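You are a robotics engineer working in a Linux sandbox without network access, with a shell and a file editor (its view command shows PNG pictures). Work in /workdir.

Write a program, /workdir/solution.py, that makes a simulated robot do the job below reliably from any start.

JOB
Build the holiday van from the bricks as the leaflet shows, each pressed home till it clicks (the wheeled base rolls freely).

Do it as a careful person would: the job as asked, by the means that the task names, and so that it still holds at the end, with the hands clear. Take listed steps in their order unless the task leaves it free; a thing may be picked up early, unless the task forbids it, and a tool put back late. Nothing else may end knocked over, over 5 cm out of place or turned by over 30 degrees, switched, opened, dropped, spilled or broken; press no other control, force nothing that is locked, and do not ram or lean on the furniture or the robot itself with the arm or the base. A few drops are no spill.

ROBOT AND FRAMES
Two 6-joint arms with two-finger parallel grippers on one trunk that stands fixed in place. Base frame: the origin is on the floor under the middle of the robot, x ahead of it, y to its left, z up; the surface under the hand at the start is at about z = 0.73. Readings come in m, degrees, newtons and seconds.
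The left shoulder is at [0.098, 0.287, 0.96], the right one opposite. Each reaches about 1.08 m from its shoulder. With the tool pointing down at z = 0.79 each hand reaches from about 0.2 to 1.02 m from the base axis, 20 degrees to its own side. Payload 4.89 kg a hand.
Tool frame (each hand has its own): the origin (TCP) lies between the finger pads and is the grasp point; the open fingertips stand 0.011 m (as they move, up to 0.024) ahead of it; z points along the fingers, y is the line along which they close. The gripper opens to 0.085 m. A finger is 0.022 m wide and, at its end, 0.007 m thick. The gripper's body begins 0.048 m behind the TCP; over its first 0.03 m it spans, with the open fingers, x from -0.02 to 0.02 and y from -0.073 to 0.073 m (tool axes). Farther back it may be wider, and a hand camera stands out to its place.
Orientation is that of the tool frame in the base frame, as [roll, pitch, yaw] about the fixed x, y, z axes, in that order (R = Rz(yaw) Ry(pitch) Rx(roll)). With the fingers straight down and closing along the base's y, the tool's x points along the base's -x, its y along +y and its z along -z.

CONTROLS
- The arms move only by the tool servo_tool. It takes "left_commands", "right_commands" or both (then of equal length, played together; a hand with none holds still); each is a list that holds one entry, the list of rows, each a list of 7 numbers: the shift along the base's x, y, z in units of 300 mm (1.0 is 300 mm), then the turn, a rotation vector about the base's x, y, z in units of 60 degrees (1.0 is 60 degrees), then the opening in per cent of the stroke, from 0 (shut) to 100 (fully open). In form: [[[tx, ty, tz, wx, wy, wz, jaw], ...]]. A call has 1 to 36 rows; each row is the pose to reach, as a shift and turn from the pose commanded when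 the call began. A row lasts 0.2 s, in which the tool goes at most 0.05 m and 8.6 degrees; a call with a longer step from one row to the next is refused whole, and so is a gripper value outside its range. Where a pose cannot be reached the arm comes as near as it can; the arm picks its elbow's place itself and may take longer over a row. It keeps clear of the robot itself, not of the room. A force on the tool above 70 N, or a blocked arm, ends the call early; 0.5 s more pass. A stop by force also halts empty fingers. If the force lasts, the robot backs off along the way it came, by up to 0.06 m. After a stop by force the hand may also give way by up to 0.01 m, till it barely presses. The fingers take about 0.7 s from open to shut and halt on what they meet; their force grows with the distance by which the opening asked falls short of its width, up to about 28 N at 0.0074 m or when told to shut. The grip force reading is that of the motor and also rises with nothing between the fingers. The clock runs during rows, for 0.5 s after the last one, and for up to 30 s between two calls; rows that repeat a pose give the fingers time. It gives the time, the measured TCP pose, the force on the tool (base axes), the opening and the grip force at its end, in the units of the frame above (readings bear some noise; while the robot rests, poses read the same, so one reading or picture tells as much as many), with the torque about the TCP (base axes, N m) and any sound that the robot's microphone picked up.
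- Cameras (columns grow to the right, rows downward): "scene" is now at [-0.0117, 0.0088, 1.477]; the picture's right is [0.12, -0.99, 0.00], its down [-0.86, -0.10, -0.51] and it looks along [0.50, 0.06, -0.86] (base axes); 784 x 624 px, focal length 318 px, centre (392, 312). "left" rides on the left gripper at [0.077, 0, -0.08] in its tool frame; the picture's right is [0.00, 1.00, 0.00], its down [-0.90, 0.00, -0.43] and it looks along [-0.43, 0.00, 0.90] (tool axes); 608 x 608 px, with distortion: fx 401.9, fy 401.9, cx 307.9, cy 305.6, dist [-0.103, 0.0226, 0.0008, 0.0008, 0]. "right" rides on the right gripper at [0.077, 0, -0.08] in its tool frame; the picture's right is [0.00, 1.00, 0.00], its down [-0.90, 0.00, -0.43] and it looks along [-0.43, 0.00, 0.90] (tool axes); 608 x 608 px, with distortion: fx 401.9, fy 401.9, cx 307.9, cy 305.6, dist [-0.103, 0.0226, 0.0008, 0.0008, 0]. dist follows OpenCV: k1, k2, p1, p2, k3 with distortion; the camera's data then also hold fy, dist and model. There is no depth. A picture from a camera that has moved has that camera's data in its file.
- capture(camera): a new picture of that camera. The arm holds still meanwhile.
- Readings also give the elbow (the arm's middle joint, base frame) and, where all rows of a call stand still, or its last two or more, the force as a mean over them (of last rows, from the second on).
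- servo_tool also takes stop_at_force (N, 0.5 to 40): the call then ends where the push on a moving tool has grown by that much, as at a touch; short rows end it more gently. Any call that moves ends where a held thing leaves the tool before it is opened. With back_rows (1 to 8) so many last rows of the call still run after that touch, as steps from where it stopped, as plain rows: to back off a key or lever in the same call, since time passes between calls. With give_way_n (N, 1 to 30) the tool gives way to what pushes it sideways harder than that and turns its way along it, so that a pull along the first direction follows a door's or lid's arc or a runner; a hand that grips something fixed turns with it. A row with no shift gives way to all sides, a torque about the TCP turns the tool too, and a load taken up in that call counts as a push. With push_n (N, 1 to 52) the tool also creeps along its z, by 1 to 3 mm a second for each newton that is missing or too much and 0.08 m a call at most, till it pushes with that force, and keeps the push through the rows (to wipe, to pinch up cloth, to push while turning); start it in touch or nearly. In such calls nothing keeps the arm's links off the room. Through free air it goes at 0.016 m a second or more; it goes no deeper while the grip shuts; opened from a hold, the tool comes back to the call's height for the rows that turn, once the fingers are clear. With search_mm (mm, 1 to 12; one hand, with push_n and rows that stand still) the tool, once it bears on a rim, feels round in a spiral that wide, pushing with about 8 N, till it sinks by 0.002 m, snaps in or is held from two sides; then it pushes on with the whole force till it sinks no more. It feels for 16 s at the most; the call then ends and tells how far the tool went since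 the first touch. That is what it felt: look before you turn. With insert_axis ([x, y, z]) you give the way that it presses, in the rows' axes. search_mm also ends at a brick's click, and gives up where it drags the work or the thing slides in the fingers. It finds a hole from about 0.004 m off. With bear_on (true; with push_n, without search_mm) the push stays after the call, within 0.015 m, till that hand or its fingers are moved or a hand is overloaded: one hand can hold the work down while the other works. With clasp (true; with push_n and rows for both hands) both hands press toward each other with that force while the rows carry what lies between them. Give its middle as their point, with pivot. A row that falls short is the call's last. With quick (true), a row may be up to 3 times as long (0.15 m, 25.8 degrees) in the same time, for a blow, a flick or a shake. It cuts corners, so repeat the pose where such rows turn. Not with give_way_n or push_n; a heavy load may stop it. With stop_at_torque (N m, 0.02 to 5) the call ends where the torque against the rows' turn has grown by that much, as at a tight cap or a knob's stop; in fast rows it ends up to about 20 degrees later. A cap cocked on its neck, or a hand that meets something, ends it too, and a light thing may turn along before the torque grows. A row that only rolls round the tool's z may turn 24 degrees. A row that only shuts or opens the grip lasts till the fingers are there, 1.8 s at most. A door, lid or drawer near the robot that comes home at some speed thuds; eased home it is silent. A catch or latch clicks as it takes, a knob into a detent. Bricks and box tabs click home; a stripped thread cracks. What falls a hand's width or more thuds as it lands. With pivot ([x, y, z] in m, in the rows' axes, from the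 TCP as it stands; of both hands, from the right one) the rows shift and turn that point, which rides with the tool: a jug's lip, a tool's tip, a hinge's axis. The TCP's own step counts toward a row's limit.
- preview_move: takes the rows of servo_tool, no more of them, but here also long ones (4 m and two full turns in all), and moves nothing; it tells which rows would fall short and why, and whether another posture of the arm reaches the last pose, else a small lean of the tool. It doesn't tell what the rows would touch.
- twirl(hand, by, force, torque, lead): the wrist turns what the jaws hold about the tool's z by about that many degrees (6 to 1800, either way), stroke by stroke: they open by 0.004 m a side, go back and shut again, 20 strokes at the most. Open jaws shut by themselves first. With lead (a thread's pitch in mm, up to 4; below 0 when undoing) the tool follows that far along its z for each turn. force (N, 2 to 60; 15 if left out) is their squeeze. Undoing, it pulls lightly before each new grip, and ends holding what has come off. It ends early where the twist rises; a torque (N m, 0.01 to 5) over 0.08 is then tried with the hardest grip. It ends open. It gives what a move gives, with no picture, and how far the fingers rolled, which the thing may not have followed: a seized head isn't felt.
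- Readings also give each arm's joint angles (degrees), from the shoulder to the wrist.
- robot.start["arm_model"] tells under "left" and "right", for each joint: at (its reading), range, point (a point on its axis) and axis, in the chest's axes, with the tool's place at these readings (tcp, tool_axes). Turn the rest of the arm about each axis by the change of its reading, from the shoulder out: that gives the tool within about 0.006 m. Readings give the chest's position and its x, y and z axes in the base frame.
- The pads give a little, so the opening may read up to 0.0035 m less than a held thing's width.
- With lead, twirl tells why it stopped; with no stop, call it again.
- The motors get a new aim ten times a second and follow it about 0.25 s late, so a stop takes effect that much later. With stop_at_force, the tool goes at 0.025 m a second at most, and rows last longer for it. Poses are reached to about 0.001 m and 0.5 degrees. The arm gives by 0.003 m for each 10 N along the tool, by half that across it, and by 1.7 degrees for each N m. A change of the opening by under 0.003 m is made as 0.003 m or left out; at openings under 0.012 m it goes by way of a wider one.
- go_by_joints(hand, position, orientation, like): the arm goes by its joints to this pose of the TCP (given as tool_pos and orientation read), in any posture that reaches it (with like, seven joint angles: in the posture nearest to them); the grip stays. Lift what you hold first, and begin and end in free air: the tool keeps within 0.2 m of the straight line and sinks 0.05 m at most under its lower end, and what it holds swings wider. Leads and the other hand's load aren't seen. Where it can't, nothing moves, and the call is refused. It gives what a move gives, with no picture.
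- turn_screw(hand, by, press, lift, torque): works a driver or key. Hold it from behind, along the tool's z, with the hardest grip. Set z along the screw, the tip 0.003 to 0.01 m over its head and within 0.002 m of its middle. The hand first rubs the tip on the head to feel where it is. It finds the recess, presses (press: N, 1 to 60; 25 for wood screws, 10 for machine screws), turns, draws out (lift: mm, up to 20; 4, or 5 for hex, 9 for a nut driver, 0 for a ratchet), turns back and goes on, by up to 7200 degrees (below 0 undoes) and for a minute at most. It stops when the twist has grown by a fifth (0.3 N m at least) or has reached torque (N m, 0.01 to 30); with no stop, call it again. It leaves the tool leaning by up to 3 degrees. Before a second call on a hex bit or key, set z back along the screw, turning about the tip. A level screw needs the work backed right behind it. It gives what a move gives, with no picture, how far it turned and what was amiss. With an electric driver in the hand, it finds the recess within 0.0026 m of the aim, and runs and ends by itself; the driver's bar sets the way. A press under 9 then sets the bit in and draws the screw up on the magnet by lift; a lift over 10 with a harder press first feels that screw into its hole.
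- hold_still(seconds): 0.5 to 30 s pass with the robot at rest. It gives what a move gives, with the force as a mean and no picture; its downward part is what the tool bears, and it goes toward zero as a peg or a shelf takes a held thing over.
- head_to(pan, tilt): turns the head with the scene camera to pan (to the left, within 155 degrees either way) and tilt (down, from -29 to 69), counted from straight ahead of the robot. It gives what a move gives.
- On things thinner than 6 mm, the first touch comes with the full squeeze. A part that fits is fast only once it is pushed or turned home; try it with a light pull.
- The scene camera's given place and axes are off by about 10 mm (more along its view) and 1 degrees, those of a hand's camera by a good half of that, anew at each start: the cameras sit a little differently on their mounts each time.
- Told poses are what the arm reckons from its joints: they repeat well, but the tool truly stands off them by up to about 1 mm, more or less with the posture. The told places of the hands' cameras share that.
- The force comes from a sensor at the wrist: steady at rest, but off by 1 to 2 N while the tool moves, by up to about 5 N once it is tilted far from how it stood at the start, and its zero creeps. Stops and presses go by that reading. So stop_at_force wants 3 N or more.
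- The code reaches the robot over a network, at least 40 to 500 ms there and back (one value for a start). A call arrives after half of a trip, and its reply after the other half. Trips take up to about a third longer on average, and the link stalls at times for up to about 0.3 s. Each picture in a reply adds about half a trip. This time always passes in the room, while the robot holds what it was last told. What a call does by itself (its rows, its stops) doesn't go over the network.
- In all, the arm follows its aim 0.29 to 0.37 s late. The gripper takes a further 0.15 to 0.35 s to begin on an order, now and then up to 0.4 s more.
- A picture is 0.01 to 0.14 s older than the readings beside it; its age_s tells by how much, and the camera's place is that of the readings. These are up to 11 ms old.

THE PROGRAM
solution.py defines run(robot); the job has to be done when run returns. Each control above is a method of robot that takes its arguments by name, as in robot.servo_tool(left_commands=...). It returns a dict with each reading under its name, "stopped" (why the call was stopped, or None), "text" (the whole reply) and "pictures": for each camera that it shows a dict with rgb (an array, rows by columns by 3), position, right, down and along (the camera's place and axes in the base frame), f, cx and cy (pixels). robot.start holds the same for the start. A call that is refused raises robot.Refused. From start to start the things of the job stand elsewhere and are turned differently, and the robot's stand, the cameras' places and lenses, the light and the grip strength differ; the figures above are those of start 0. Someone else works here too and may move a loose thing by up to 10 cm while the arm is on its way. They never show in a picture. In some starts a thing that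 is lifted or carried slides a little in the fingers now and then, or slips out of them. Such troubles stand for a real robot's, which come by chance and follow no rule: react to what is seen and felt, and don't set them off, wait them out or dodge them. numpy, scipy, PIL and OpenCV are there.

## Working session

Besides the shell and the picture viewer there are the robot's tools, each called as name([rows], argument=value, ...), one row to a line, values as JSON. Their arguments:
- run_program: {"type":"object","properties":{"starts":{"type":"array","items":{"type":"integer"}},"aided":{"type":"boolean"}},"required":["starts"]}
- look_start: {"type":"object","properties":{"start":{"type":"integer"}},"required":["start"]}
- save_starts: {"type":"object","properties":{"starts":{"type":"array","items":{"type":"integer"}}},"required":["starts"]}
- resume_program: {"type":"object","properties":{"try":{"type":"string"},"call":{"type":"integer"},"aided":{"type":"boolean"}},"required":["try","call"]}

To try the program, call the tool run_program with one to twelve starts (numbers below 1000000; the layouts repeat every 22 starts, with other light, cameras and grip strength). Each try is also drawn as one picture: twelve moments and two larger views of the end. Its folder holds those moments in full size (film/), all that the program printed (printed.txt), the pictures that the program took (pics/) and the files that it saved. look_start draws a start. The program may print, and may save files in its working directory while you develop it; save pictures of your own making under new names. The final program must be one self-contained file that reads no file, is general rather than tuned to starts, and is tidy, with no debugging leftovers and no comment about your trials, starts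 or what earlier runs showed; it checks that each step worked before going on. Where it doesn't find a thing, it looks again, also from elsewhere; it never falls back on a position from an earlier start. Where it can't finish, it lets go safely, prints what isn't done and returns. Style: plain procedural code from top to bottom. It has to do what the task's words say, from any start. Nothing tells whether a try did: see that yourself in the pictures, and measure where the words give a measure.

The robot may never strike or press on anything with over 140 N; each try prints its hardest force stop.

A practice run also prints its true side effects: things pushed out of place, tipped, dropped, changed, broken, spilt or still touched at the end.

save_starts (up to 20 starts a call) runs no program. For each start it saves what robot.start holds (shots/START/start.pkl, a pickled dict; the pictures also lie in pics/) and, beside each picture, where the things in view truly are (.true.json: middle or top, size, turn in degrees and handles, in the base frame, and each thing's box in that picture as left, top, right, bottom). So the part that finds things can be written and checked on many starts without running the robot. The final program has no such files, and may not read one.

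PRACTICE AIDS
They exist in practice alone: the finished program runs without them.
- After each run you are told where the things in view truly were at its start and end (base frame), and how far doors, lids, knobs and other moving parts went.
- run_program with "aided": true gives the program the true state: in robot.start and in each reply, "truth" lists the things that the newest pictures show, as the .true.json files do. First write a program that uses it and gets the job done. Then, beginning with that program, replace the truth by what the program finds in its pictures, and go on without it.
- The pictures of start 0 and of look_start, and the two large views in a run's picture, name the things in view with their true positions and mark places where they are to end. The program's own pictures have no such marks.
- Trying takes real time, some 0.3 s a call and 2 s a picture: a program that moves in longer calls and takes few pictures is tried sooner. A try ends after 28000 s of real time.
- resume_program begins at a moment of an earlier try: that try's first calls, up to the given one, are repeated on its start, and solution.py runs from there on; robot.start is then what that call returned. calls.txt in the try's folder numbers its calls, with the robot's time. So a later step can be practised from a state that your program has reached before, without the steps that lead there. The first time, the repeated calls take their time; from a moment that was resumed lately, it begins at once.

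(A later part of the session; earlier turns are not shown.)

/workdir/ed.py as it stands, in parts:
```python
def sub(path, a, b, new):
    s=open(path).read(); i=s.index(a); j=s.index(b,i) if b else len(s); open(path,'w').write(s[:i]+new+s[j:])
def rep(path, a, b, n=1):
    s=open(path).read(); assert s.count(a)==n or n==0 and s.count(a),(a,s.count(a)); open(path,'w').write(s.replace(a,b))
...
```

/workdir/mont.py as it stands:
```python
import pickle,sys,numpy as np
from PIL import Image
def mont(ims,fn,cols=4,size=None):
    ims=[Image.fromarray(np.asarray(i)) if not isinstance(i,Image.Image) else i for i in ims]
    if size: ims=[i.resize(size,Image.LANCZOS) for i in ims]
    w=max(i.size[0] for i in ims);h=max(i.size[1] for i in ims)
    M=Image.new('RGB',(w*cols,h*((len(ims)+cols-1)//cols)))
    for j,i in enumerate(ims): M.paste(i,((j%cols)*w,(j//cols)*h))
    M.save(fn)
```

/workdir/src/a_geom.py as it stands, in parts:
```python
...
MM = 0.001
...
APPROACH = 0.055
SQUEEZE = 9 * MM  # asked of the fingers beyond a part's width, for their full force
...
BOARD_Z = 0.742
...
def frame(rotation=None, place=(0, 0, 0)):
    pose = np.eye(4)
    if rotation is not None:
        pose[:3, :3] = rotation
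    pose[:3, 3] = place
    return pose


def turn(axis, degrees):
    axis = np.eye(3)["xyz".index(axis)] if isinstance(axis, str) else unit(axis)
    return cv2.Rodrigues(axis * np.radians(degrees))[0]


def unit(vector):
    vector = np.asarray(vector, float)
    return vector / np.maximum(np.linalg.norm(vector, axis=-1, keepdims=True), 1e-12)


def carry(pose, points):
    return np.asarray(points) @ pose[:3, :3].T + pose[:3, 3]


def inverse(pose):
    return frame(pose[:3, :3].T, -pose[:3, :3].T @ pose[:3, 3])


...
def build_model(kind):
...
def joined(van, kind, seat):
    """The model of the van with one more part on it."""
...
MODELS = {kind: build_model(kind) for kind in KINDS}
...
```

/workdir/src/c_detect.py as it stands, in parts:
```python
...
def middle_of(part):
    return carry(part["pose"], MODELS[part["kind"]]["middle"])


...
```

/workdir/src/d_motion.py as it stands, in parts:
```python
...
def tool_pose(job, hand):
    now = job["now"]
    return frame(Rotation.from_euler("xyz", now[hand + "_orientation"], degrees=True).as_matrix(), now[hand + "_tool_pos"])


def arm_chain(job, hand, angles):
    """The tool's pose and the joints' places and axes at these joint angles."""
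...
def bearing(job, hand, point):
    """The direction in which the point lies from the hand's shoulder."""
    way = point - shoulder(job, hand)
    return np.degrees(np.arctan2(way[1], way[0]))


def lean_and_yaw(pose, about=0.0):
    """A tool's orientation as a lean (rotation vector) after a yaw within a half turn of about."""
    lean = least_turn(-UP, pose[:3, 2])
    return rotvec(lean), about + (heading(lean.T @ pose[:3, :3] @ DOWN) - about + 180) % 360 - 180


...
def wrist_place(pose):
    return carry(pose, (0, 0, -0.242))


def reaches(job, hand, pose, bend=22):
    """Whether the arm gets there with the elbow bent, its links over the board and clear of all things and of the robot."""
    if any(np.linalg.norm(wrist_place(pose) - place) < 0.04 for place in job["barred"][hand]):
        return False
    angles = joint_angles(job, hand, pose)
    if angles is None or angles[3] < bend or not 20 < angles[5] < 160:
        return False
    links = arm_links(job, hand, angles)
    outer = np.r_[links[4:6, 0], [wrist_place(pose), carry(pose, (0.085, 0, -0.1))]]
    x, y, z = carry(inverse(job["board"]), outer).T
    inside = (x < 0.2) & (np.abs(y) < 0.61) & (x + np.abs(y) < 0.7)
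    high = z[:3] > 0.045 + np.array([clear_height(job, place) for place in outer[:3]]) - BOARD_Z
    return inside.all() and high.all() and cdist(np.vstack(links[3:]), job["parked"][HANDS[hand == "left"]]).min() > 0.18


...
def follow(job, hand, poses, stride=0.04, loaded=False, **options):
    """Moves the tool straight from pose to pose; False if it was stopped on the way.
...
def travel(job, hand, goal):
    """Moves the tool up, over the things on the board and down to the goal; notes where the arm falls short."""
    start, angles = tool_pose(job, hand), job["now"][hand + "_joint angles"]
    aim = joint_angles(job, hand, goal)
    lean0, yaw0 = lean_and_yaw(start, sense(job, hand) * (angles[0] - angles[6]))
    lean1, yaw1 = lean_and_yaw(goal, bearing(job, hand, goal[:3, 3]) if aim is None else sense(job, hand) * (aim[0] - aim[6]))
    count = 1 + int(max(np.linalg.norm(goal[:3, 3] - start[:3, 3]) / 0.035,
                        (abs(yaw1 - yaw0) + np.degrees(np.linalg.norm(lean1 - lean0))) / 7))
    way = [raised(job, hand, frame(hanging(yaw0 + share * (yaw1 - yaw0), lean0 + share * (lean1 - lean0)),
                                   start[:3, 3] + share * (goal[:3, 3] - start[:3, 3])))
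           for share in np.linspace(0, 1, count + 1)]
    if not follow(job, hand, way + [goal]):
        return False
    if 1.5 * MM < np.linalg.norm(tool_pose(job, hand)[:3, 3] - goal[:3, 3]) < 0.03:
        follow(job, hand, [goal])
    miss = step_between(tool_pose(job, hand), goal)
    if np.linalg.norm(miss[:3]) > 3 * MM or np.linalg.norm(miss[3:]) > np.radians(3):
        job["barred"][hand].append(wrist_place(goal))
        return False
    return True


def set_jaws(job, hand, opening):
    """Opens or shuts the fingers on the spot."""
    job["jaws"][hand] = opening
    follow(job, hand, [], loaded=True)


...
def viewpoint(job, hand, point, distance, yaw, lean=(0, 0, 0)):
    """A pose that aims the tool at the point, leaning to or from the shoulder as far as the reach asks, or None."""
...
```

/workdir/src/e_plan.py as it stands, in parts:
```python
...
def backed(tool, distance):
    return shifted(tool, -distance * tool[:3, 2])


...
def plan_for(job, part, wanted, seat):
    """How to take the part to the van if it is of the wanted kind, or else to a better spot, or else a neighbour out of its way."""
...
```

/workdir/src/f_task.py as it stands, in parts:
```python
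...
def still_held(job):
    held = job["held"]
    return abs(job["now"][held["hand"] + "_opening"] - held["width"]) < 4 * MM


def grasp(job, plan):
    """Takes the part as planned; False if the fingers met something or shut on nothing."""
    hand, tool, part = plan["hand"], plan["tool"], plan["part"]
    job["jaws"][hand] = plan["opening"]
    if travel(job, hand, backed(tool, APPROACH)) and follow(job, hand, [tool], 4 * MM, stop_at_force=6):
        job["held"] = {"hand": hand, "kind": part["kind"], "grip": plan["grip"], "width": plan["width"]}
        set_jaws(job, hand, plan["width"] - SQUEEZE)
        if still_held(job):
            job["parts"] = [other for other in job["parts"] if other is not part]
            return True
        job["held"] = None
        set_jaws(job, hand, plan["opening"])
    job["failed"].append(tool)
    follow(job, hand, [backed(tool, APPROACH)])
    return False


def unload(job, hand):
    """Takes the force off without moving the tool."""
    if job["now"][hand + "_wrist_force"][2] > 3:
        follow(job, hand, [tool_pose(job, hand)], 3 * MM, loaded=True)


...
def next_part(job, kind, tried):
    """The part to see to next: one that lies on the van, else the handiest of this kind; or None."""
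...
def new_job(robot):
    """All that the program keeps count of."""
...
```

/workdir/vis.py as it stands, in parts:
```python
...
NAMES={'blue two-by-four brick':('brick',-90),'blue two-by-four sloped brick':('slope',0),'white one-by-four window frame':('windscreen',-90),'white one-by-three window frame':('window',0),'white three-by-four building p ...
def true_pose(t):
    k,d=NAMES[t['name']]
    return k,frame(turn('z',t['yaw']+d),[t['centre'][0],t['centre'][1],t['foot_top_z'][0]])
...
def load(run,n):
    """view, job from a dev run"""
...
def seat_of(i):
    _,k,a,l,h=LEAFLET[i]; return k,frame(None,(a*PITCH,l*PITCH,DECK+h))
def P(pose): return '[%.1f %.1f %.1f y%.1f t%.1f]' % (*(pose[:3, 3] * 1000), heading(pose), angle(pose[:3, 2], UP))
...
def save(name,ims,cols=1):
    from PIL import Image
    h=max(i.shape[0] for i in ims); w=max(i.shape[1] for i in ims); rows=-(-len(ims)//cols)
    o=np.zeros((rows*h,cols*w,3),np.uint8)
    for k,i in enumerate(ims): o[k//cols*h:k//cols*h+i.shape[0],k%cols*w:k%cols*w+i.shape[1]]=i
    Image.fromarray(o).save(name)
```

```bash
cd /workdir && grep -n "blocked" runs/02[01]*/log.txt | cut -c1-210; grep -n -B12 -A12 "arm was blocked" runs/020_start66/log.txt | cut -c1-220
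```

```text
runs/020_start66/log.txt:502:1147 259    . l 12  [417.5 334.2 800.9 y-149.7 t118.8] [ 38.68  23.21 -56.74] F [1.0, -0.2, -0.2] w75.6 t522 STOP stopped in row 2 (left hand): the arm was blocked; the commanded po
runs/021_start108/log.txt:803:1712 396    . r 7  [457.2 -409.9 832.6 y-134.3 t166.1] [ 0.43 14.26 16.73] F [0.0, 0.0, 0.7] w42.8 t866 STOP stopped in row 6 (right hand): the arm was blocked (forearm on somethin
runs/021_start108/log.txt:804:1713 397    . r 3  [457.3 -397.4 831.6 y-134.2 t165.3] [ 0.53 26.76 15.73] F [-0.1, 0.4, 0.2] w42.8 t868 STOP stopped in row 2 (right hand): the arm was blocked (forearm on somethi
runs/021_start108/log.txt:815:1725 401    . r 19  [453.8 -396.4 834.4 y153.9 t165.1] [-1.08 25.3   1.08] F [-0.3, 0.6, 1.0] w42.8 t882 STOP stopped in row 9 (right hand): the arm was blocked (forearm on somethi
runs/021_start108/log.txt:816:1727 402    . r 17  [452.4 -387.1 830.1 y125.2 t162.7] [-2.24 38.18 15.5 ] F [-0.6, 0.2, 0.7] w42.8 t885 STOP stopped in row 6 (right hand): the arm was blocked (forearm on somethi
runs/021_start108/log.txt:826:1733 405    . r 7  [456.3 -410.0 835.1 y137.5 t166.0] [-1.14 16.26 19.73] F [-0.5, 0.8, 0.8] w42.8 t891 STOP stopped in row 6 (right hand): the arm was blocked (forearm on somethin
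runs/021_start108/log.txt:827:1734 406    . r 3  [456.6 -396.8 833.5 y137.9 t165.0] [-0.84 29.46 18.13] F [-0.5, 0.1, 0.3] w42.8 t893 STOP stopped in row 2 (right hand): the arm was blocked (forearm on somethin
runs/021_start108/log.txt:837:1742 409    . r 6  [462.0 -408.1 836.2 y-133.0 t166.2] [-3.24  6.88 18.86] F [-0.3, 0.5, 0.8] w42.8 t901 STOP stopped in row 6 (right hand): the arm was blocked (forearm on somethi
runs/021_start108/log.txt:838:1744 410    . r 2  [461.8 -395.7 833.5 y-132.9 t165.6] [-3.44 19.28 16.16] F [-0.3, -0.1, 1.0] w42.8 t903 STOP stopped in row 2 (right hand): the arm was blocked (forearm on someth
runs/021_start108/log.txt:850:1757 415    . r 12  [456.7 -397.8 834.1 y-178.6 t165.9] [-3.19 23.83 18.15] F [-0.5, 0.0, 0.9] w42.8 t921 STOP stopped in row 5 (right hand): the arm was blocked (forearm on someth
runs/021_start108/log.txt:851:1759 416    . r 8  [458.6 -391.7 829.3 y-160.3 t164.6] [-1.29 29.93 13.35] F [-0.4, 0.4, 0.8] w42.8 t923 STOP stopped in row 5 (right hand): the arm was blocked (forearm on somethi
runs/021_start108/log.txt:862:1769 420    . r 6  [456.3 -391.5 833.5 y47.5 t164.4] [-8.32 25.59 16.73] F [-0.4, 0.2, 0.7] w42.8 t936 STOP stopped in row 6 (right hand): the arm was blocked (forearm on something
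runs/021_start108/log.txt:863:1771 421    . r 2  [458.4 -387.2 828.5 y47.2 t163.7] [-6.22 29.89 11.73] F [-0.4, 0.2, 0.9] w42.8 t938 STOP stopped in row 2 (right hand): the arm was blocked (forearm on something
runs/021_start108/log.txt:873:1781 424    . r 19  [463.2 -393.1 833.3 y66.2 t164.8] [-7.44 19.66 14.73] F [-0.7, 0.1, 0.7] w42.8 t949 STOP stopped in row 16 (right hand): the arm was blocked (forearm on somethi
runs/021_start108/log.txt:874:1781 425    . r 4  [465.4 -397.6 829.0 y60.4 t163.7] [-5.24 15.16 10.43] F [-0.5, 0.1, 0.9] w42.8 t950 STOP stopped in row 3 (right hand): the arm was blocked (forearm on something
runs/021_start108/log.txt:884:1789 428    . r 6  [449.0 -413.2 835.5 y135.4 t163.0] [ 0.73  3.9  18.85] F [-0.1, 0.4, 0.3] w42.8 t958 STOP stopped in row 6 (right hand): the arm was blocked (forearm on somethin
runs/021_start108/log.txt:885:1790 429    . r 2  [446.5 -411.1 830.6 y135.8 t162.4] [-1.77  6.   13.95] F [-0.5, 0.4, 0.3] w42.8 t959 STOP stopped in row 2 (right hand): the arm was blocked; the commanded pose 
runs/021_start94/log.txt:516: 948 247    . r 7  [404.8 -459.2 832.0 y-88.3 t158.9] [-0.67 15.84 27.94] F [1.4, -0.2, -0.6] w74.3 t490 STOP stopped in row 7 (right hand): the arm was blocked (forearm on somethin
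runs/021_start94/log.txt:517: 950 248    . r 2  [404.6 -453.9 818.2 y-88.1 t157.5] [-0.87 21.14 14.14] F [1.2, -0.5, -0.5] w74.3 t492 STOP stopped in row 2 (right hand): the arm was blocked (forearm on somethin
runs/021_start94/log.txt:528: 960 252    . r 8  [403.8 -456.5 824.6 y91.5 t158.0] [-1.65 20.28 21.1 ] F [1.6, -0.6, -0.3] w74.3 t503 STOP stopped in row 7 (right hand): the arm was blocked (forearm on something
runs/021_start94/log.txt:529: 961 253    . r 3  [403.4 -448.3 819.6 y91.8 t156.3] [-2.05 28.48 16.1 ] F [0.7, -0.6, -0.1] w74.3 t505 STOP stopped in row 3 (right hand): the arm was blocked (forearm on something
runs/021_start94/log.txt:540: 972 257    . r 7  [405.2 -453.9 819.9 y-88.2 t157.9] [-0.72 12.85 12.7 ] F [1.4, -0.6, 0.2] w74.3 t517 STOP stopped in row 7 (right hand): the arm was blocked; the commanded pose i
runs/021_start94/log.txt:541: 973 258    . r 2  [406.3 -463.1 811.2 y-88.2 t157.2] [0.38 3.65 4.  ] F [1.5, 0.2, -0.3] w74.3 t518 STOP stopped in row 2 (right hand): the arm was blocked (forearm on something ou
490-1112 251   < grasp True 
491-1112 251   > set_down ([386.5 315.4 764.2 y-150.0 t120.0])
492-1122 252    . l 23  [384.2 336.7 867.2 y178.0 t126.7] [ 0.19 -0.09  0.39] F [0.0, 0.1, -0.3] w63.5 t508 
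493-1125 253    . l 5  [386.8 315.3 865.2 y-150.1 t119.8] [ 0.31 -0.06 -0.45] F [0.7, 0.5, 0.2] w63.5 t510 
494-1126 254    look left view61
495-1127 254    = see_held True [-14.7 -0.2 18.3 y180.0 t120.3]
496-1136 255    . l 26 {'stop_at_force': 5} [386.0 315.5 768.0 y-150.3 t120.4] [0.3  0.37 0.1 ] F [0.5, -0.2, -0.1] w63.5 t516 
497-1142 256    . l 11 {'stop_at_force': 3} [386.0 315.3 763.9 y-150.2 t120.4] [0.3  0.17 3.29] F [0.7, -0.2, 0.8] w63.5 t518 STOP stopped in row 9 (left hand): the force on the tool changed by as much as was asked; the 
498-1144 257    . l 1  [386.0 315.3 763.8 y-150.2 t120.4] [ 0.   0.  -0.1] F [0.8, -0.2, 0.3] w75.6 t520 
499-1146 258    . l 4  [420.9 334.8 793.1 y-150.0 t119.7] [-6.31 -3.99  1.37] F [0.8, 0.0, -0.3] w75.6 t521 
500-1146 258   = plan_for <left brick tool[378.8 311.0 763.1 y-150.3 t179.9] w64/75 BUILD> 
501-1146 258   > inspect (left, brick[378.8 311.0 742.0 y29.7 t0.1] s0.00/0.00 r0, 29.71)
502:1147 259    . l 12  [417.5 334.2 800.9 y-149.7 t118.8] [ 38.68  23.21 -56.74] F [1.0, -0.2, -0.2] w75.6 t522 STOP stopped in row 2 (left hand): the arm was blocked; the commanded pose is now the measured one
503-1148 260    look left view62
504-1151 260    = detect (brick[378.7 310.5 741.8 y29.6 t0.0] s0.89/1.00 r865, yellow[437.9 217.1 741.5 y42.5 t0.0] s0.88/0.85 r501) 
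505-1151 260   < inspect brick[378.7 310.5 741.9 y29.6 t0.0] s0.89/1.00 r865 
506-1151 260   = plan_for <left brick tool[378.7 310.5 763.0 y-150.4 t180.0] w64/75 BUILD> 
507-1151 260   > grasp (<left brick tool[378.7 310.5 763.0 y-150.4 t180.0] w64/75 BUILD>)
508-1155 261    . l 13  [378.8 309.6 817.3 y-150.1 t179.7] [ 0.07 -0.93 -0.73] F [-0.5, -0.6, 0.7] w75.6 t527 
509-1158 262    . l 15 {'stop_at_force': 6} [379.2 310.9 763.2 y-150.6 t179.9] [0.47 0.37 0.17] F [-0.6, -0.3, 0.6] w75.6 t531 
510-1163 263    . l 1  [379.3 310.9 763.5 y-150.6 t179.8] [0.38 0.22 0.4 ] F [-3.4, -1.9, 15.2] w63.5 t533 
511-1163 263   < grasp True 
512-1163 263  < fetch True 
513-1163 263  > put_on ([-48.0 0.0 70.3 y0.0 t0.0])
514-1170 264   . l 13  [511.4 161.4 874.4 y-91.2 t179.9] [ 0.11 -0.61 -0.43] F [-0.8, 0.0, 0.1] w63.5 t536 
```

```bash
cd /workdir && cat > t38.py <<'E'
from vis import *
np.set_printoptions(precision=0)
for n in (61,62):
    v,job=load('020_start66',n)
    a=job['now']['left_joint angles']; tool,places,axes=arm_chain(job,'left',a)
    print(P(job['board']),a); print((carry(inverse(job['board']),np.r_[places,[tool[:3,3]]])*1000).T); print(np.r_[places,[tool[:3,3]]].T*1000)
E
python3 t38.py; ls runs/020_start66/film | head -20
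```

```text
[446.9 9.2 742.0 y-1.3 t0.0] [-15.4, 22.8, 0.0, 112.8, 76.2, 77.1, 7.3]
[[-396. -356. -356. -236.   27.   63.   38.  -67.]
 [ 402.  270.  270.  443.  521.  399.  369.  304.]
 [ 218.  218.  218.  610.  330.  330.  194.  124.]]
[[  60.   97.   97.  221.  485.  519.  493.  386.]
 [ 420.  287.  287.  457.  530.  407.  377.  315.]
 [ 960.  960.  960. 1352. 1072. 1072.  936.  866.]]
[446.9 9.2 742.0 y-1.3 t0.0] [-16.3, 33.6, 0.0, 108.5, 81.6, 78.3, 6.8]
[[-396. -354. -354. -169.   60.   98.   70.  -37.]
 [ 402.  271.  271.  466.  539.  418.  388.  324.]
 [ 218.  218.  218.  572.  263.  263.  128.   59.]]
[[  60.   99.   99.  288.  519.  555.  526.  418.]
 [ 420.  287.  287.  479.  547.  425.  395.  334.]
 [ 960.  960.  960. 1314. 1005. 1005.  870.  801.]]
00_0s.png
01_28s.png
02_64s.png
03_117s.png
04_150s.png
05_215s.png
06_267s.png
07_369s.png
08_461s.png
09_575s.png
10_796s.png
11_848s.png
```

View /workdir/runs/020_start66/film/08_461s.png

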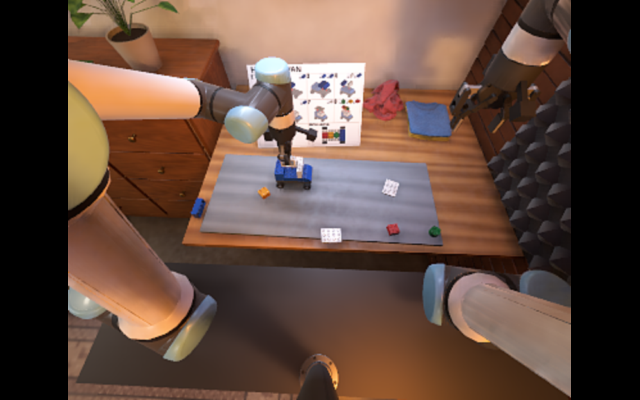

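```bash
cd /workdir && python3 -c "
import json
t=json.load(open('shots/0/pics/'+[f for f in __import__('os').listdir('shots/0/pics') if 'scene' in f and 'true' in f][0]))
th=t['things'] if isinstance(t,dict) else t
print(t.keys() if isinstance(t,dict) else '')
for a in th: print(a['name'],a.get('centre'),a.get('size'))
"; grep -n "259\|258" runs/020_start66/calls.txt | cut -c1-300
```

```text
dict_keys(['time_s', 'things'])
dark grey wheeled base [0.509, 0.111, 0.76] [0.128, 0.09, 0.036]
blue two-by-four brick [0.324, 0.065, 0.754] [0.064, 0.032, 0.023]
blue two-by-four brick [0.417, 0.311, 0.754] [0.064, 0.032, 0.023]
blue two-by-four brick [0.371, 0.44, 0.746] [0.064, 0.032, 0.023]
blue two-by-four sloped brick [0.462, -0.316, 0.754] [0.032, 0.064, 0.023]
blue two-by-four brick [0.487, 0.397, 0.754] [0.064, 0.032, 0.023]
white one-by-four window frame [0.327, 0.269, 0.763] [0.064, 0.016, 0.043]
white one-by-three window frame [0.286, 0.364, 0.763] [0.048, 0.016, 0.043]
white one-by-three window frame [0.314, 0.13, 0.763] [0.048, 0.016, 0.043]
blue two-by-four brick [0.398, -0.172, 0.754] [0.064, 0.032, 0.023]
white three-by-four building plate [0.286, -0.025, 0.747] [0.064, 0.048, 0.011]
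white three-by-four building plate [0.481, -0.239, 0.747] [0.064, 0.048, 0.011]
red two-by-two brick [0.312, -0.227, 0.754] [0.032, 0.032, 0.023]
yellow two-by-two brick [0.438, 0.218, 0.754] [0.032, 0.032, 0.023]
green round brick [0.309, -0.361, 0.754] [0.032, 0.032, 0.023]
toy wheel [0.548, 0.061, 0.756] None
121:121 258.1 s servo_tool
258:258 521.4 s servo_tool
259:259 522.5 s servo_tool
```

```bash
cd /workdir && python3 -c "
from PIL import Image
a=Image.open('shots/0/pics/'+[f for f in __import__('os').listdir('shots/0/pics') if 'left' in f and f.endswith('png')][0]).convert('RGB')
import os
ims=[a]+[Image.open('shots/%d/pics/'%s+[f for f in os.listdir('shots/%d/pics'%s) if 'scene' in f and f.endswith('png')][0]).convert('RGB').crop((0,0,608,608)) for s in (2,9)]
o=Image.new('RGB',(608*3,608))
for i,m in enumerate(ims): o.paste(m,(608*i,0))
o.save('o.png')
"
```

```text
(no output)
```

View /workdir/o.png

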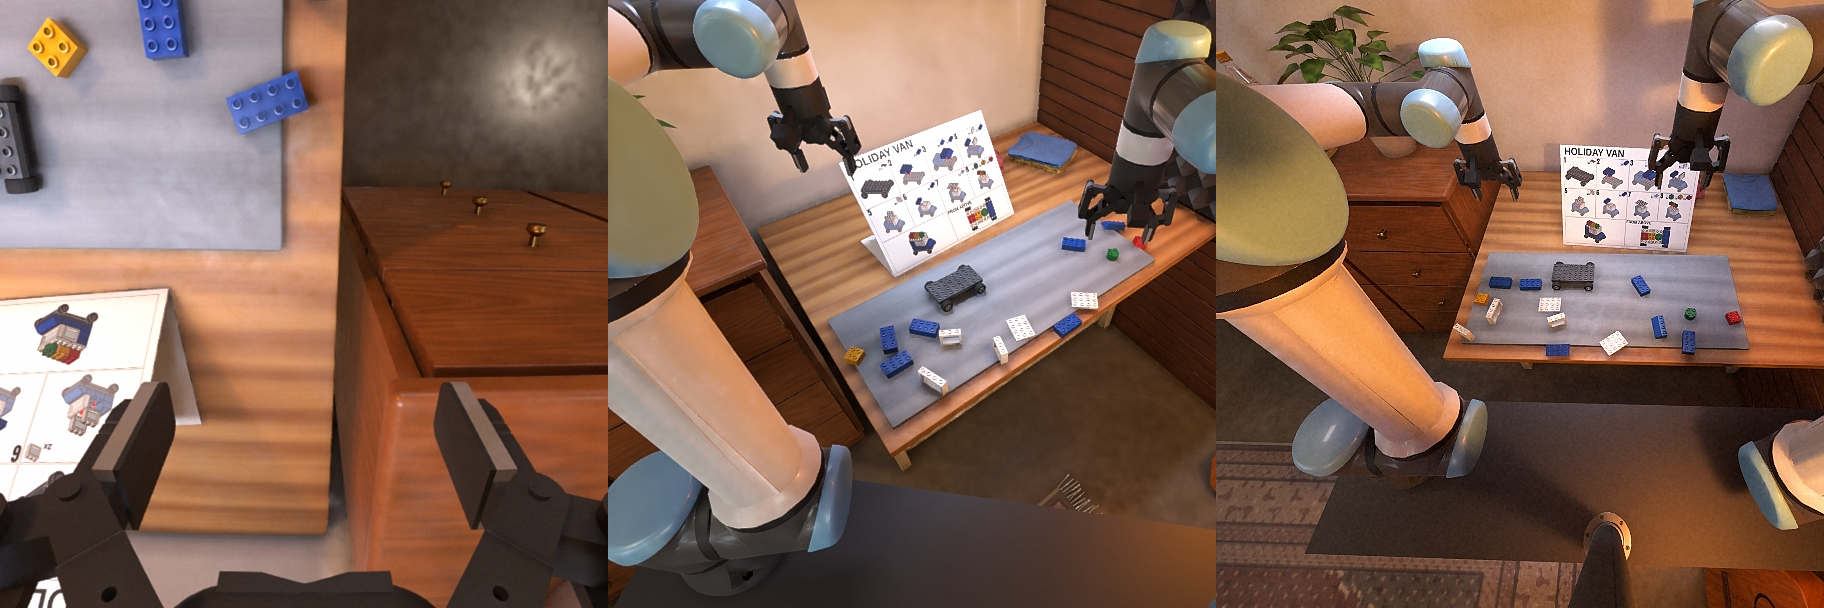

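```bash
cd /workdir && cat > t39.py <<'E'
from vis import *
st=pickle.load(open('shots/0/start.pkl','rb'))
def ray(p,u,v):
    d=np.array(p['along'])+(u-p['cx'])/p['f']*np.array(p['right'])+(v-p['cy'])/p['f']*np.array(p['down']); return np.array(p['position']),unit(d)
R=[ray(st['pictures']['left'],393,383),ray(st['pictures']['scene'],248,179)]
A=sum(np.eye(3)-np.outer(d,d) for o,d in R); b=sum((np.eye(3)-np.outer(d,d))@o for o,d in R); x=np.linalg.solve(A,b); print(x*1000,[np.linalg.norm(np.cross(x-o,d))*1000 for o,d in R])
# extents of parts in board frame
import json
pts=[]
for s in range(22):
    tr=json.load(open(glob.glob('shots/%d/pics/*scene*.true.json'%s)[0])); th=[t for t in tr['things'] if t['name'] in NAMES]
    k,vp=[true_pose(t) for t in th if NAMES[t['name']][0]=='van'][0]
    a=45 if s in (2,3,7,17,19) else 0
    B=frame(turn('z',a),np.r_[vp[:2,3]-turn('z',a)[:2,:2]@[0.061,0.102],BOARD_Z])
    p=carry(inverse(B),[t['centre'] for t in th]); pts.append(p); print(s,(B[:2,3]*1000).round(),(p.min(0)*1000).round(),(p.max(0)*1000).round())
E
python3 t39.py
```

```text
[653.75 473.39 932.96] [np.float64(9.590546475167802), np.float64(9.59054647516766)]
0 [448.   9.] [-162. -370.    4.] [ 61. 431.  21.]
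1 [607.  33.] [-188. -462.    4.] [ 61. 312.  21.]
2 [682.  95.] [-193. -409.    0.] [ 61. 389.  21.]
3 [696.  89.] [-179. -413.    5.] [ 61. 410.  21.]
4 [455.  20.] [-186. -344.    5.] [ 61. 406.  21.]
5 [595.  23.] [-162. -372.    5.] [ 61. 369.  21.]
6 [505. -30.] [-169. -415.    5.] [ 61. 360.  21.]
7 [696.  84.] [-155. -416.    5.] [ 61. 383.  21.]
8 [500. -21.] [-182. -347.    5.] [ 61. 382.  21.]
9 [505.  20.] [-188. -367.    5.] [ 61. 388.  21.]
10 [605. -30.] [-165. -277.    5.] [ 61. 420.  21.]
11 [455. -80.] [-187. -355.    5.] [ 61. 398.  21.]
12 [605. -30.] [-185. -386.    5.] [ 61. 414.  21.]
13 [393. -77.] [-157. -371.   -4.] [ 61. 423.  21.]
14 [555. -30.] [-192. -339.    5.] [ 61. 413.  21.]
15 [547.   4.] [-186. -384.    5.] [ 61. 411.  21.]
16 [555.  20.] [-165. -398.    5.] [ 61. 405.  21.]
17 [751.  96.] [-182. -411.    5.] [ 61. 352.  21.]
18 [505. -80.] [-192. -396.    5.] [ 61. 418.  21.]
19 [696.  89.] [-202. -357.    3.] [ 61. 405.  21.]
20 [500.  16.] [-187. -410.    5.] [ 61. 415.  21.]
21 [455. -30.] [-186. -361.    5.] [ 61. 412.  21.]
```

```bash
cd /workdir && cat ed.py && python3 - <<'E'
from ed import *
rep(D,'''    inside = (x < 0.2) & (np.abs(y) < 0.61) & (x + np.abs(y) < 0.7)
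''','''    inside = (x < 0.2) & (y > -0.525) & (y < 0.61) & (x + np.abs(y) < np.interp(z, (0.26, 0.33), (0.53, 0.7)))
''')
E
cat > t40.py <<'E'
from vis import *
import json,sys,time,re
st=pickle.load(open('shots/0/start.pkl','rb'))
for run in sys.argv[1:]:
    try: job,MODELS['van']=pickle.load(open('runs/%s/state00.pkl'%run,'rb'))
    except Exception as e: print(run,e); continue
    v,j2=load(run,10); job['now']=j2['now']; MODELS['van']=build_model('van')
    for k,x in new_job(type('R',(),{'start':st})()).items(): job.setdefault(k,x)
    o=[]; t0=time.time(); ys=[]
    for i in range(14):
        k,seat=seat_of(i); note=''
        for tries in range(5):
            part=next_part(job,k,[])
            if part is None: note+='?'; break
            plan=plan_for(job,part,k,seat)
            if plan is None: note+='NONE(%s %s)'%(k,P(inverse(job['board'])@part['pose'])); job['parts']=[p for p in job['parts'] if p is not part]; break
            m=middle_of(plan['part'])
            if viewpoint(job,plan['hand'],m,0.085,lean_and_yaw(plan['tool'],bearing(job,plan['hand'],m))[1]) is None: note+='NOVIEW(%.2f %.2f)'%tuple(m[:2])
            if plan['down'] is None:
                job['parts']=[p for p in job['parts'] if p is not part]; note+=plan['hand'][0]; break
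            note+='t' if plan['part'] is part else 'n'; plan['part']['pose']=plan['down']@plan['grip']
        MODELS['van']=joined(MODELS['van'],k,seat); o.append(note)
    print(run,int(run.split('start')[1])%22,' '.join(o),'%.0fs'%(time.time()-t0),flush=True)
E
nproc; ls -d runs/02[01]* runs/018* runs/017* | sed 's/runs.//' | xargs -P 4 -n 8 python3 t40.py 2>&1 | sort -k2 -n
```

```text
def sub(path, a, b, new):
    s=open(path).read(); i=s.index(a); j=s.index(b,i) if b else len(s); open(path,'w').write(s[:i]+new+s[j:])
def rep(path, a, b, n=1):
    s=open(path).read(); assert s.count(a)==n or n==0 and s.count(a),(a,s.count(a)); open(path,'w').write(s.replace(a,b))
A,B,C,D,E,F,T='src/a_geom.py','src/b_vision.py','src/c_detect.py','src/d_motion.py','src/e_plan.py','src/f_task.py','devtail.py'
2
017_start44 0 l l l r l r l tl tl r r l r tr 7s
020_start66 0 l tl l r l r l tl tl r r l r tr 7s
020_start67 1 l r l r r r l l tr l r l r tr 5s
017_start46 2 tr l l tr l r l l r r r l tr r 5s
020_start68 2 tr l l tr l r l l r r r l tr tr 4s
021_start90 2 r l l tr l r l l r r r l tr r 5s
020_start69 3 l tl r r l r l l tl r r l tr tr 5s
020_start70 4 l l l r l r r tl tl l r l r tr 3s
017_start49 5 r l l r l l r l r l r l r r 1s
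021_start93 5 l tr l r l l r l r l r l r r 1s
018_start50 6 tr l l r l r r l tr l r l r r 1s
021_start94 6 tr l l r l r r l tr l r l r r 1s
020_start73 7 l tl r r l l l l r l r r tr r 2s
018_start52 8 l r l r tl r l r tl l r l r r 2s
021_start96 8 l r l r tl r l r tl l r l r r 3s
018_start53 9 l r l r l r l l tl l r l r r 1s
021_start97 9 l r l r l r l l tr l r l r r 1s
018_start54 10 l l l r l r l l r l r l r r 1s
021_start98 10 l l l r l r l l r l r l r r 1s
018_start55 11 l r l r l l l nl r l r tl r r 6s
020_start77 11 l r l r l l l tl r l r l r r 1s
018_start56 12 l l tl r l r l l r l r tl r r 2s
021_start100 12 l l l r l r l l r l r tl r r 1s
020_start79 13 l r l r l r l tl tr l r tl r r 6s
021_start102 14 l l r tr l l r l tr r r l r r 1s
021_start103 15 l l r r r r l l tl l r r r r 0s
021_start104 16 l r l r l tl r l r l r l r r 1s
020_start83 17 l l l l l tl l l tl l l l tl tl 9s
021_start106 18 r tl tr r r tr r r l l r l r tr 6s
020_start85 19 l l l tl l r l l r r tl l r tr 7s
021_start108 20 l r l r l tl l tl r l r l tr r 4s
020_start87 21 l r l r l r l l tl r r l r tr 3s
```

```bash
cd /workdir && python3 - <<'E'
from ed import *
rep(D,'''    if not follow(job, hand, way + [goal]):
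        return False
    if 1.5''','''    if not follow(job, hand, way + [goal]):
        if "blocked" in job["now"]["stopped"]:
            passed = np.argmin([np.linalg.norm(wrist_place(pose) - wrist_place(tool_pose(job, hand))) for pose in way])
            job["barred"][hand] += [wrist_place(goal)] * (2 * passed > count)
            follow(job, hand, way[:max(passed, 1)][:-3:-1])
        return False
    if 1.5''')
rep(D,'''    """Moves the tool up, over the things on the board and down to the goal; notes where the arm falls short."""''',
'''    """Moves the tool up, over the things on the board and down to the goal.

    A goal near which the arm is blocked or falls short is barred from then on.
    """''')
rep(D,'''    """Whether the arm gets there with the elbow bent, its links over the board and clear of all things and of the robot."""''',
'''    """Whether the arm gets there with the elbow bent and its links clear of all things and of the robot.

    The wrist has to stay about over the board: a wall stands close to its right
    end, and a chest of drawers behind its left end.
    """''')
sub(F,'''    if travel(job, hand, backed(tool, APPROACH)) and follow(job, hand, [tool], 4 * MM, stop_at_force=6):''','''

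def unload''','''    if travel(job, hand, backed(tool, APPROACH)):
        if follow(job, hand, [tool], 4 * MM, stop_at_force=6):
            job["held"] = {"hand": hand, "kind": part["kind"], "grip": plan["grip"], "width": plan["width"]}
            set_jaws(job, hand, plan["width"] - SQUEEZE)
            if still_held(job):
                job["parts"] = [other for other in job["parts"] if other is not part]
                return True
            job["held"] = None
            set_jaws(job, hand, plan["opening"])
        follow(job, hand, [backed(tool, APPROACH)])
    job["failed"].append(tool)
    return False
''')
E
python3 - <<'E'
import numpy as np
count=5
for passed in np.array([0,1,2,5]):
    way=list(range(count+1)); print(passed,['g']*(2*passed>count) if 0 else None, way[:max(passed,1)][:-3:-1])
try: print(['g']*(2*np.int64(3)>5))
except Exception as e: print('ERR',e)
E
grep -n "####\|survey\|search_round\|inspect\|detect" runs/021_start106/log.txt | tail -60 | cut -c1-260
```

```text
0 None [0]
1 None [0]
2 None [1, 0]
5 None [4, 3]
ERR can't multiply sequence by non-int of type 'numpy.bool'
634:1363 321    = detect (red[500.7 -447.9 742.0 y14.7 t0.0] s0.57/0.70 r134, plate[541.7 -352.1 741.6 y73.4 t0.0] s0.83/1.00 r718) 
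635:1363 321   < inspect plate[541.7 -352.1 741.9 y73.4 t0.0] s0.83/1.00 r718 
694:1517 352  #### BUILD 10 plate
697:1517 352   > inspect (left, plate[528.0 152.1 742.0 y121.7 t0.0] s0.79/1.00 r780, 121.7)
703:1526 356    = detect (plate[577.8 133.5 741.4 y125.2 t0.0] s0.83/1.00 r778, yellow[423.5 154.9 740.7 y20.6 t0.0] s0.86/0.86 r292) 
705:1526 356   > inspect (left, plate[577.8 133.5 741.8 y125.2 t0.0] s0.83/1.00 r778, -54.8)
710:1537 359    = detect (plate[577.7 133.9 741.8 y125.2 t0.0] s0.79/1.00 r761) 
711:1537 359   < inspect plate[577.7 133.9 741.9 y125.2 t0.0] s0.79/1.00 r761 
729:1581 370   > inspect (left, plate[556.6 194.5 741.6 y-29.7 t0.0] s0.00/0.00 r0, -29.7)
732:1585 372    = detect (plate[556.6 194.3 741.6 y149.5 t0.0] s0.85/1.00 r821) 
733:1585 372   < inspect plate[556.6 194.3 741.9 y149.5 t0.0] s0.85/1.00 r821 
792:1707 403  #### BUILD 11 yellow
795:1707 403   > inspect (left, yellow[424.3 154.6 740.3 y20.8 t0.0] s0.74/1.00 r398, 110.8)
798:1710 405    = detect (yellow[424.2 154.8 741.8 y20.6 t0.0] s0.93/1.00 r397) 
799:1710 405   < inspect yellow[424.2 154.8 741.9 y20.6 t0.0] s0.93/1.00 r397 
835:1768 424  #### BUILD 12 red
838:1768 424   > inspect (right, red[502.0 -451.0 738.1 y14.8 t0.0] s0.67/1.00 r331, 14.83)
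842:1775 427    = detect (red[501.3 -447.8 740.9 y14.5 t0.0] s0.83/1.00 r387) 
843:1775 427   < inspect red[501.3 -447.8 741.7 y14.5 t0.0] s0.83/1.00 r387 
876:1823 443  #### BUILD 13 green
879:1824 443   > inspect (right, green[330.8 -465.6 730.8 y-6.1 t28.2] s0.63/1.00 r185, 12.25)
882:1830 445    = detect () 
883:1830 445   > survey (1)
894:1848 455    = detect () 
895:1849 455    = detect () 
896:1849 455    = detect () 
897:1850 455    = detect () 
898:1850 455   < survey None [506.2 -80.6 742.0 y-0.0 t0.0] n=0
900:1850 455   > search_round (green, [568.   24.9 801.7])
905:1860 458    = detect_stray None 
906:1860 458    = detect () 
911:1869 461    = detect_stray None 
912:1869 461    = detect () 
918:1881 465    = detect_stray None 
919:1882 465    = detect () 
924:1893 468    = detect_stray None 
925:1894 468    = detect () 
930:1905 471    = detect_stray None 
931:1906 471    = detect () 
932:1906 471   < search_round False 
933:1906 471   > survey (2)
943:1924 480    = detect () 
944:1925 480    = detect () 
945:1926 480    = detect () 
946:1927 480    = detect (green[327.1 -462.9 727.2 y-1.3 t22.0] s0.66/1.00 r197) 
947:1927 480   < survey None [506.2 -80.6 742.0 y-0.0 t0.0] n=1
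950:1930 480   > inspect (right, green[327.1 -462.9 727.2 y-1.3 t22.0] s0.66/1.00 r197, -1.409)
953:1938 482    = detect () 
954:1938 482   > survey (3)
965:1955 492    = detect () 
966:1955 492    = detect () 
967:1956 492    = detect () 
968:1957 492    = detect (green[330.3 -465.1 729.4 y89.4 t25.3] s0.62/1.00 r180) 
969:1957 492   < survey None [506.2 -80.6 742.0 y-0.0 t0.0] n=1
972:1960 492   > inspect (right, green[330.3 -465.1 729.4 y89.4 t25.3] s0.62/1.00 r180, 69.35)
975:1968 494    = detect (green[330.8 -462.0 734.5 y89.0 t25.0] s0.71/1.00 r209) 
976:1968 494   < inspect green[330.8 -462.0 734.5 y89.0 t25.0] s0.71/1.00 r209 
992:2003 503   > inspect (right, green[455.9 -355.3 741.7 y90.0 t0.2] s0.00/0.00 r0, 0.04739)
995:2006 505    = detect (green[456.6 -355.8 740.7 y0.1 t0.0] s0.69/1.00 r246) 
996:2006 505   < inspect green[456.6 -355.8 741.6 y0.1 t0.0] s0.69/1.00 r246 
```

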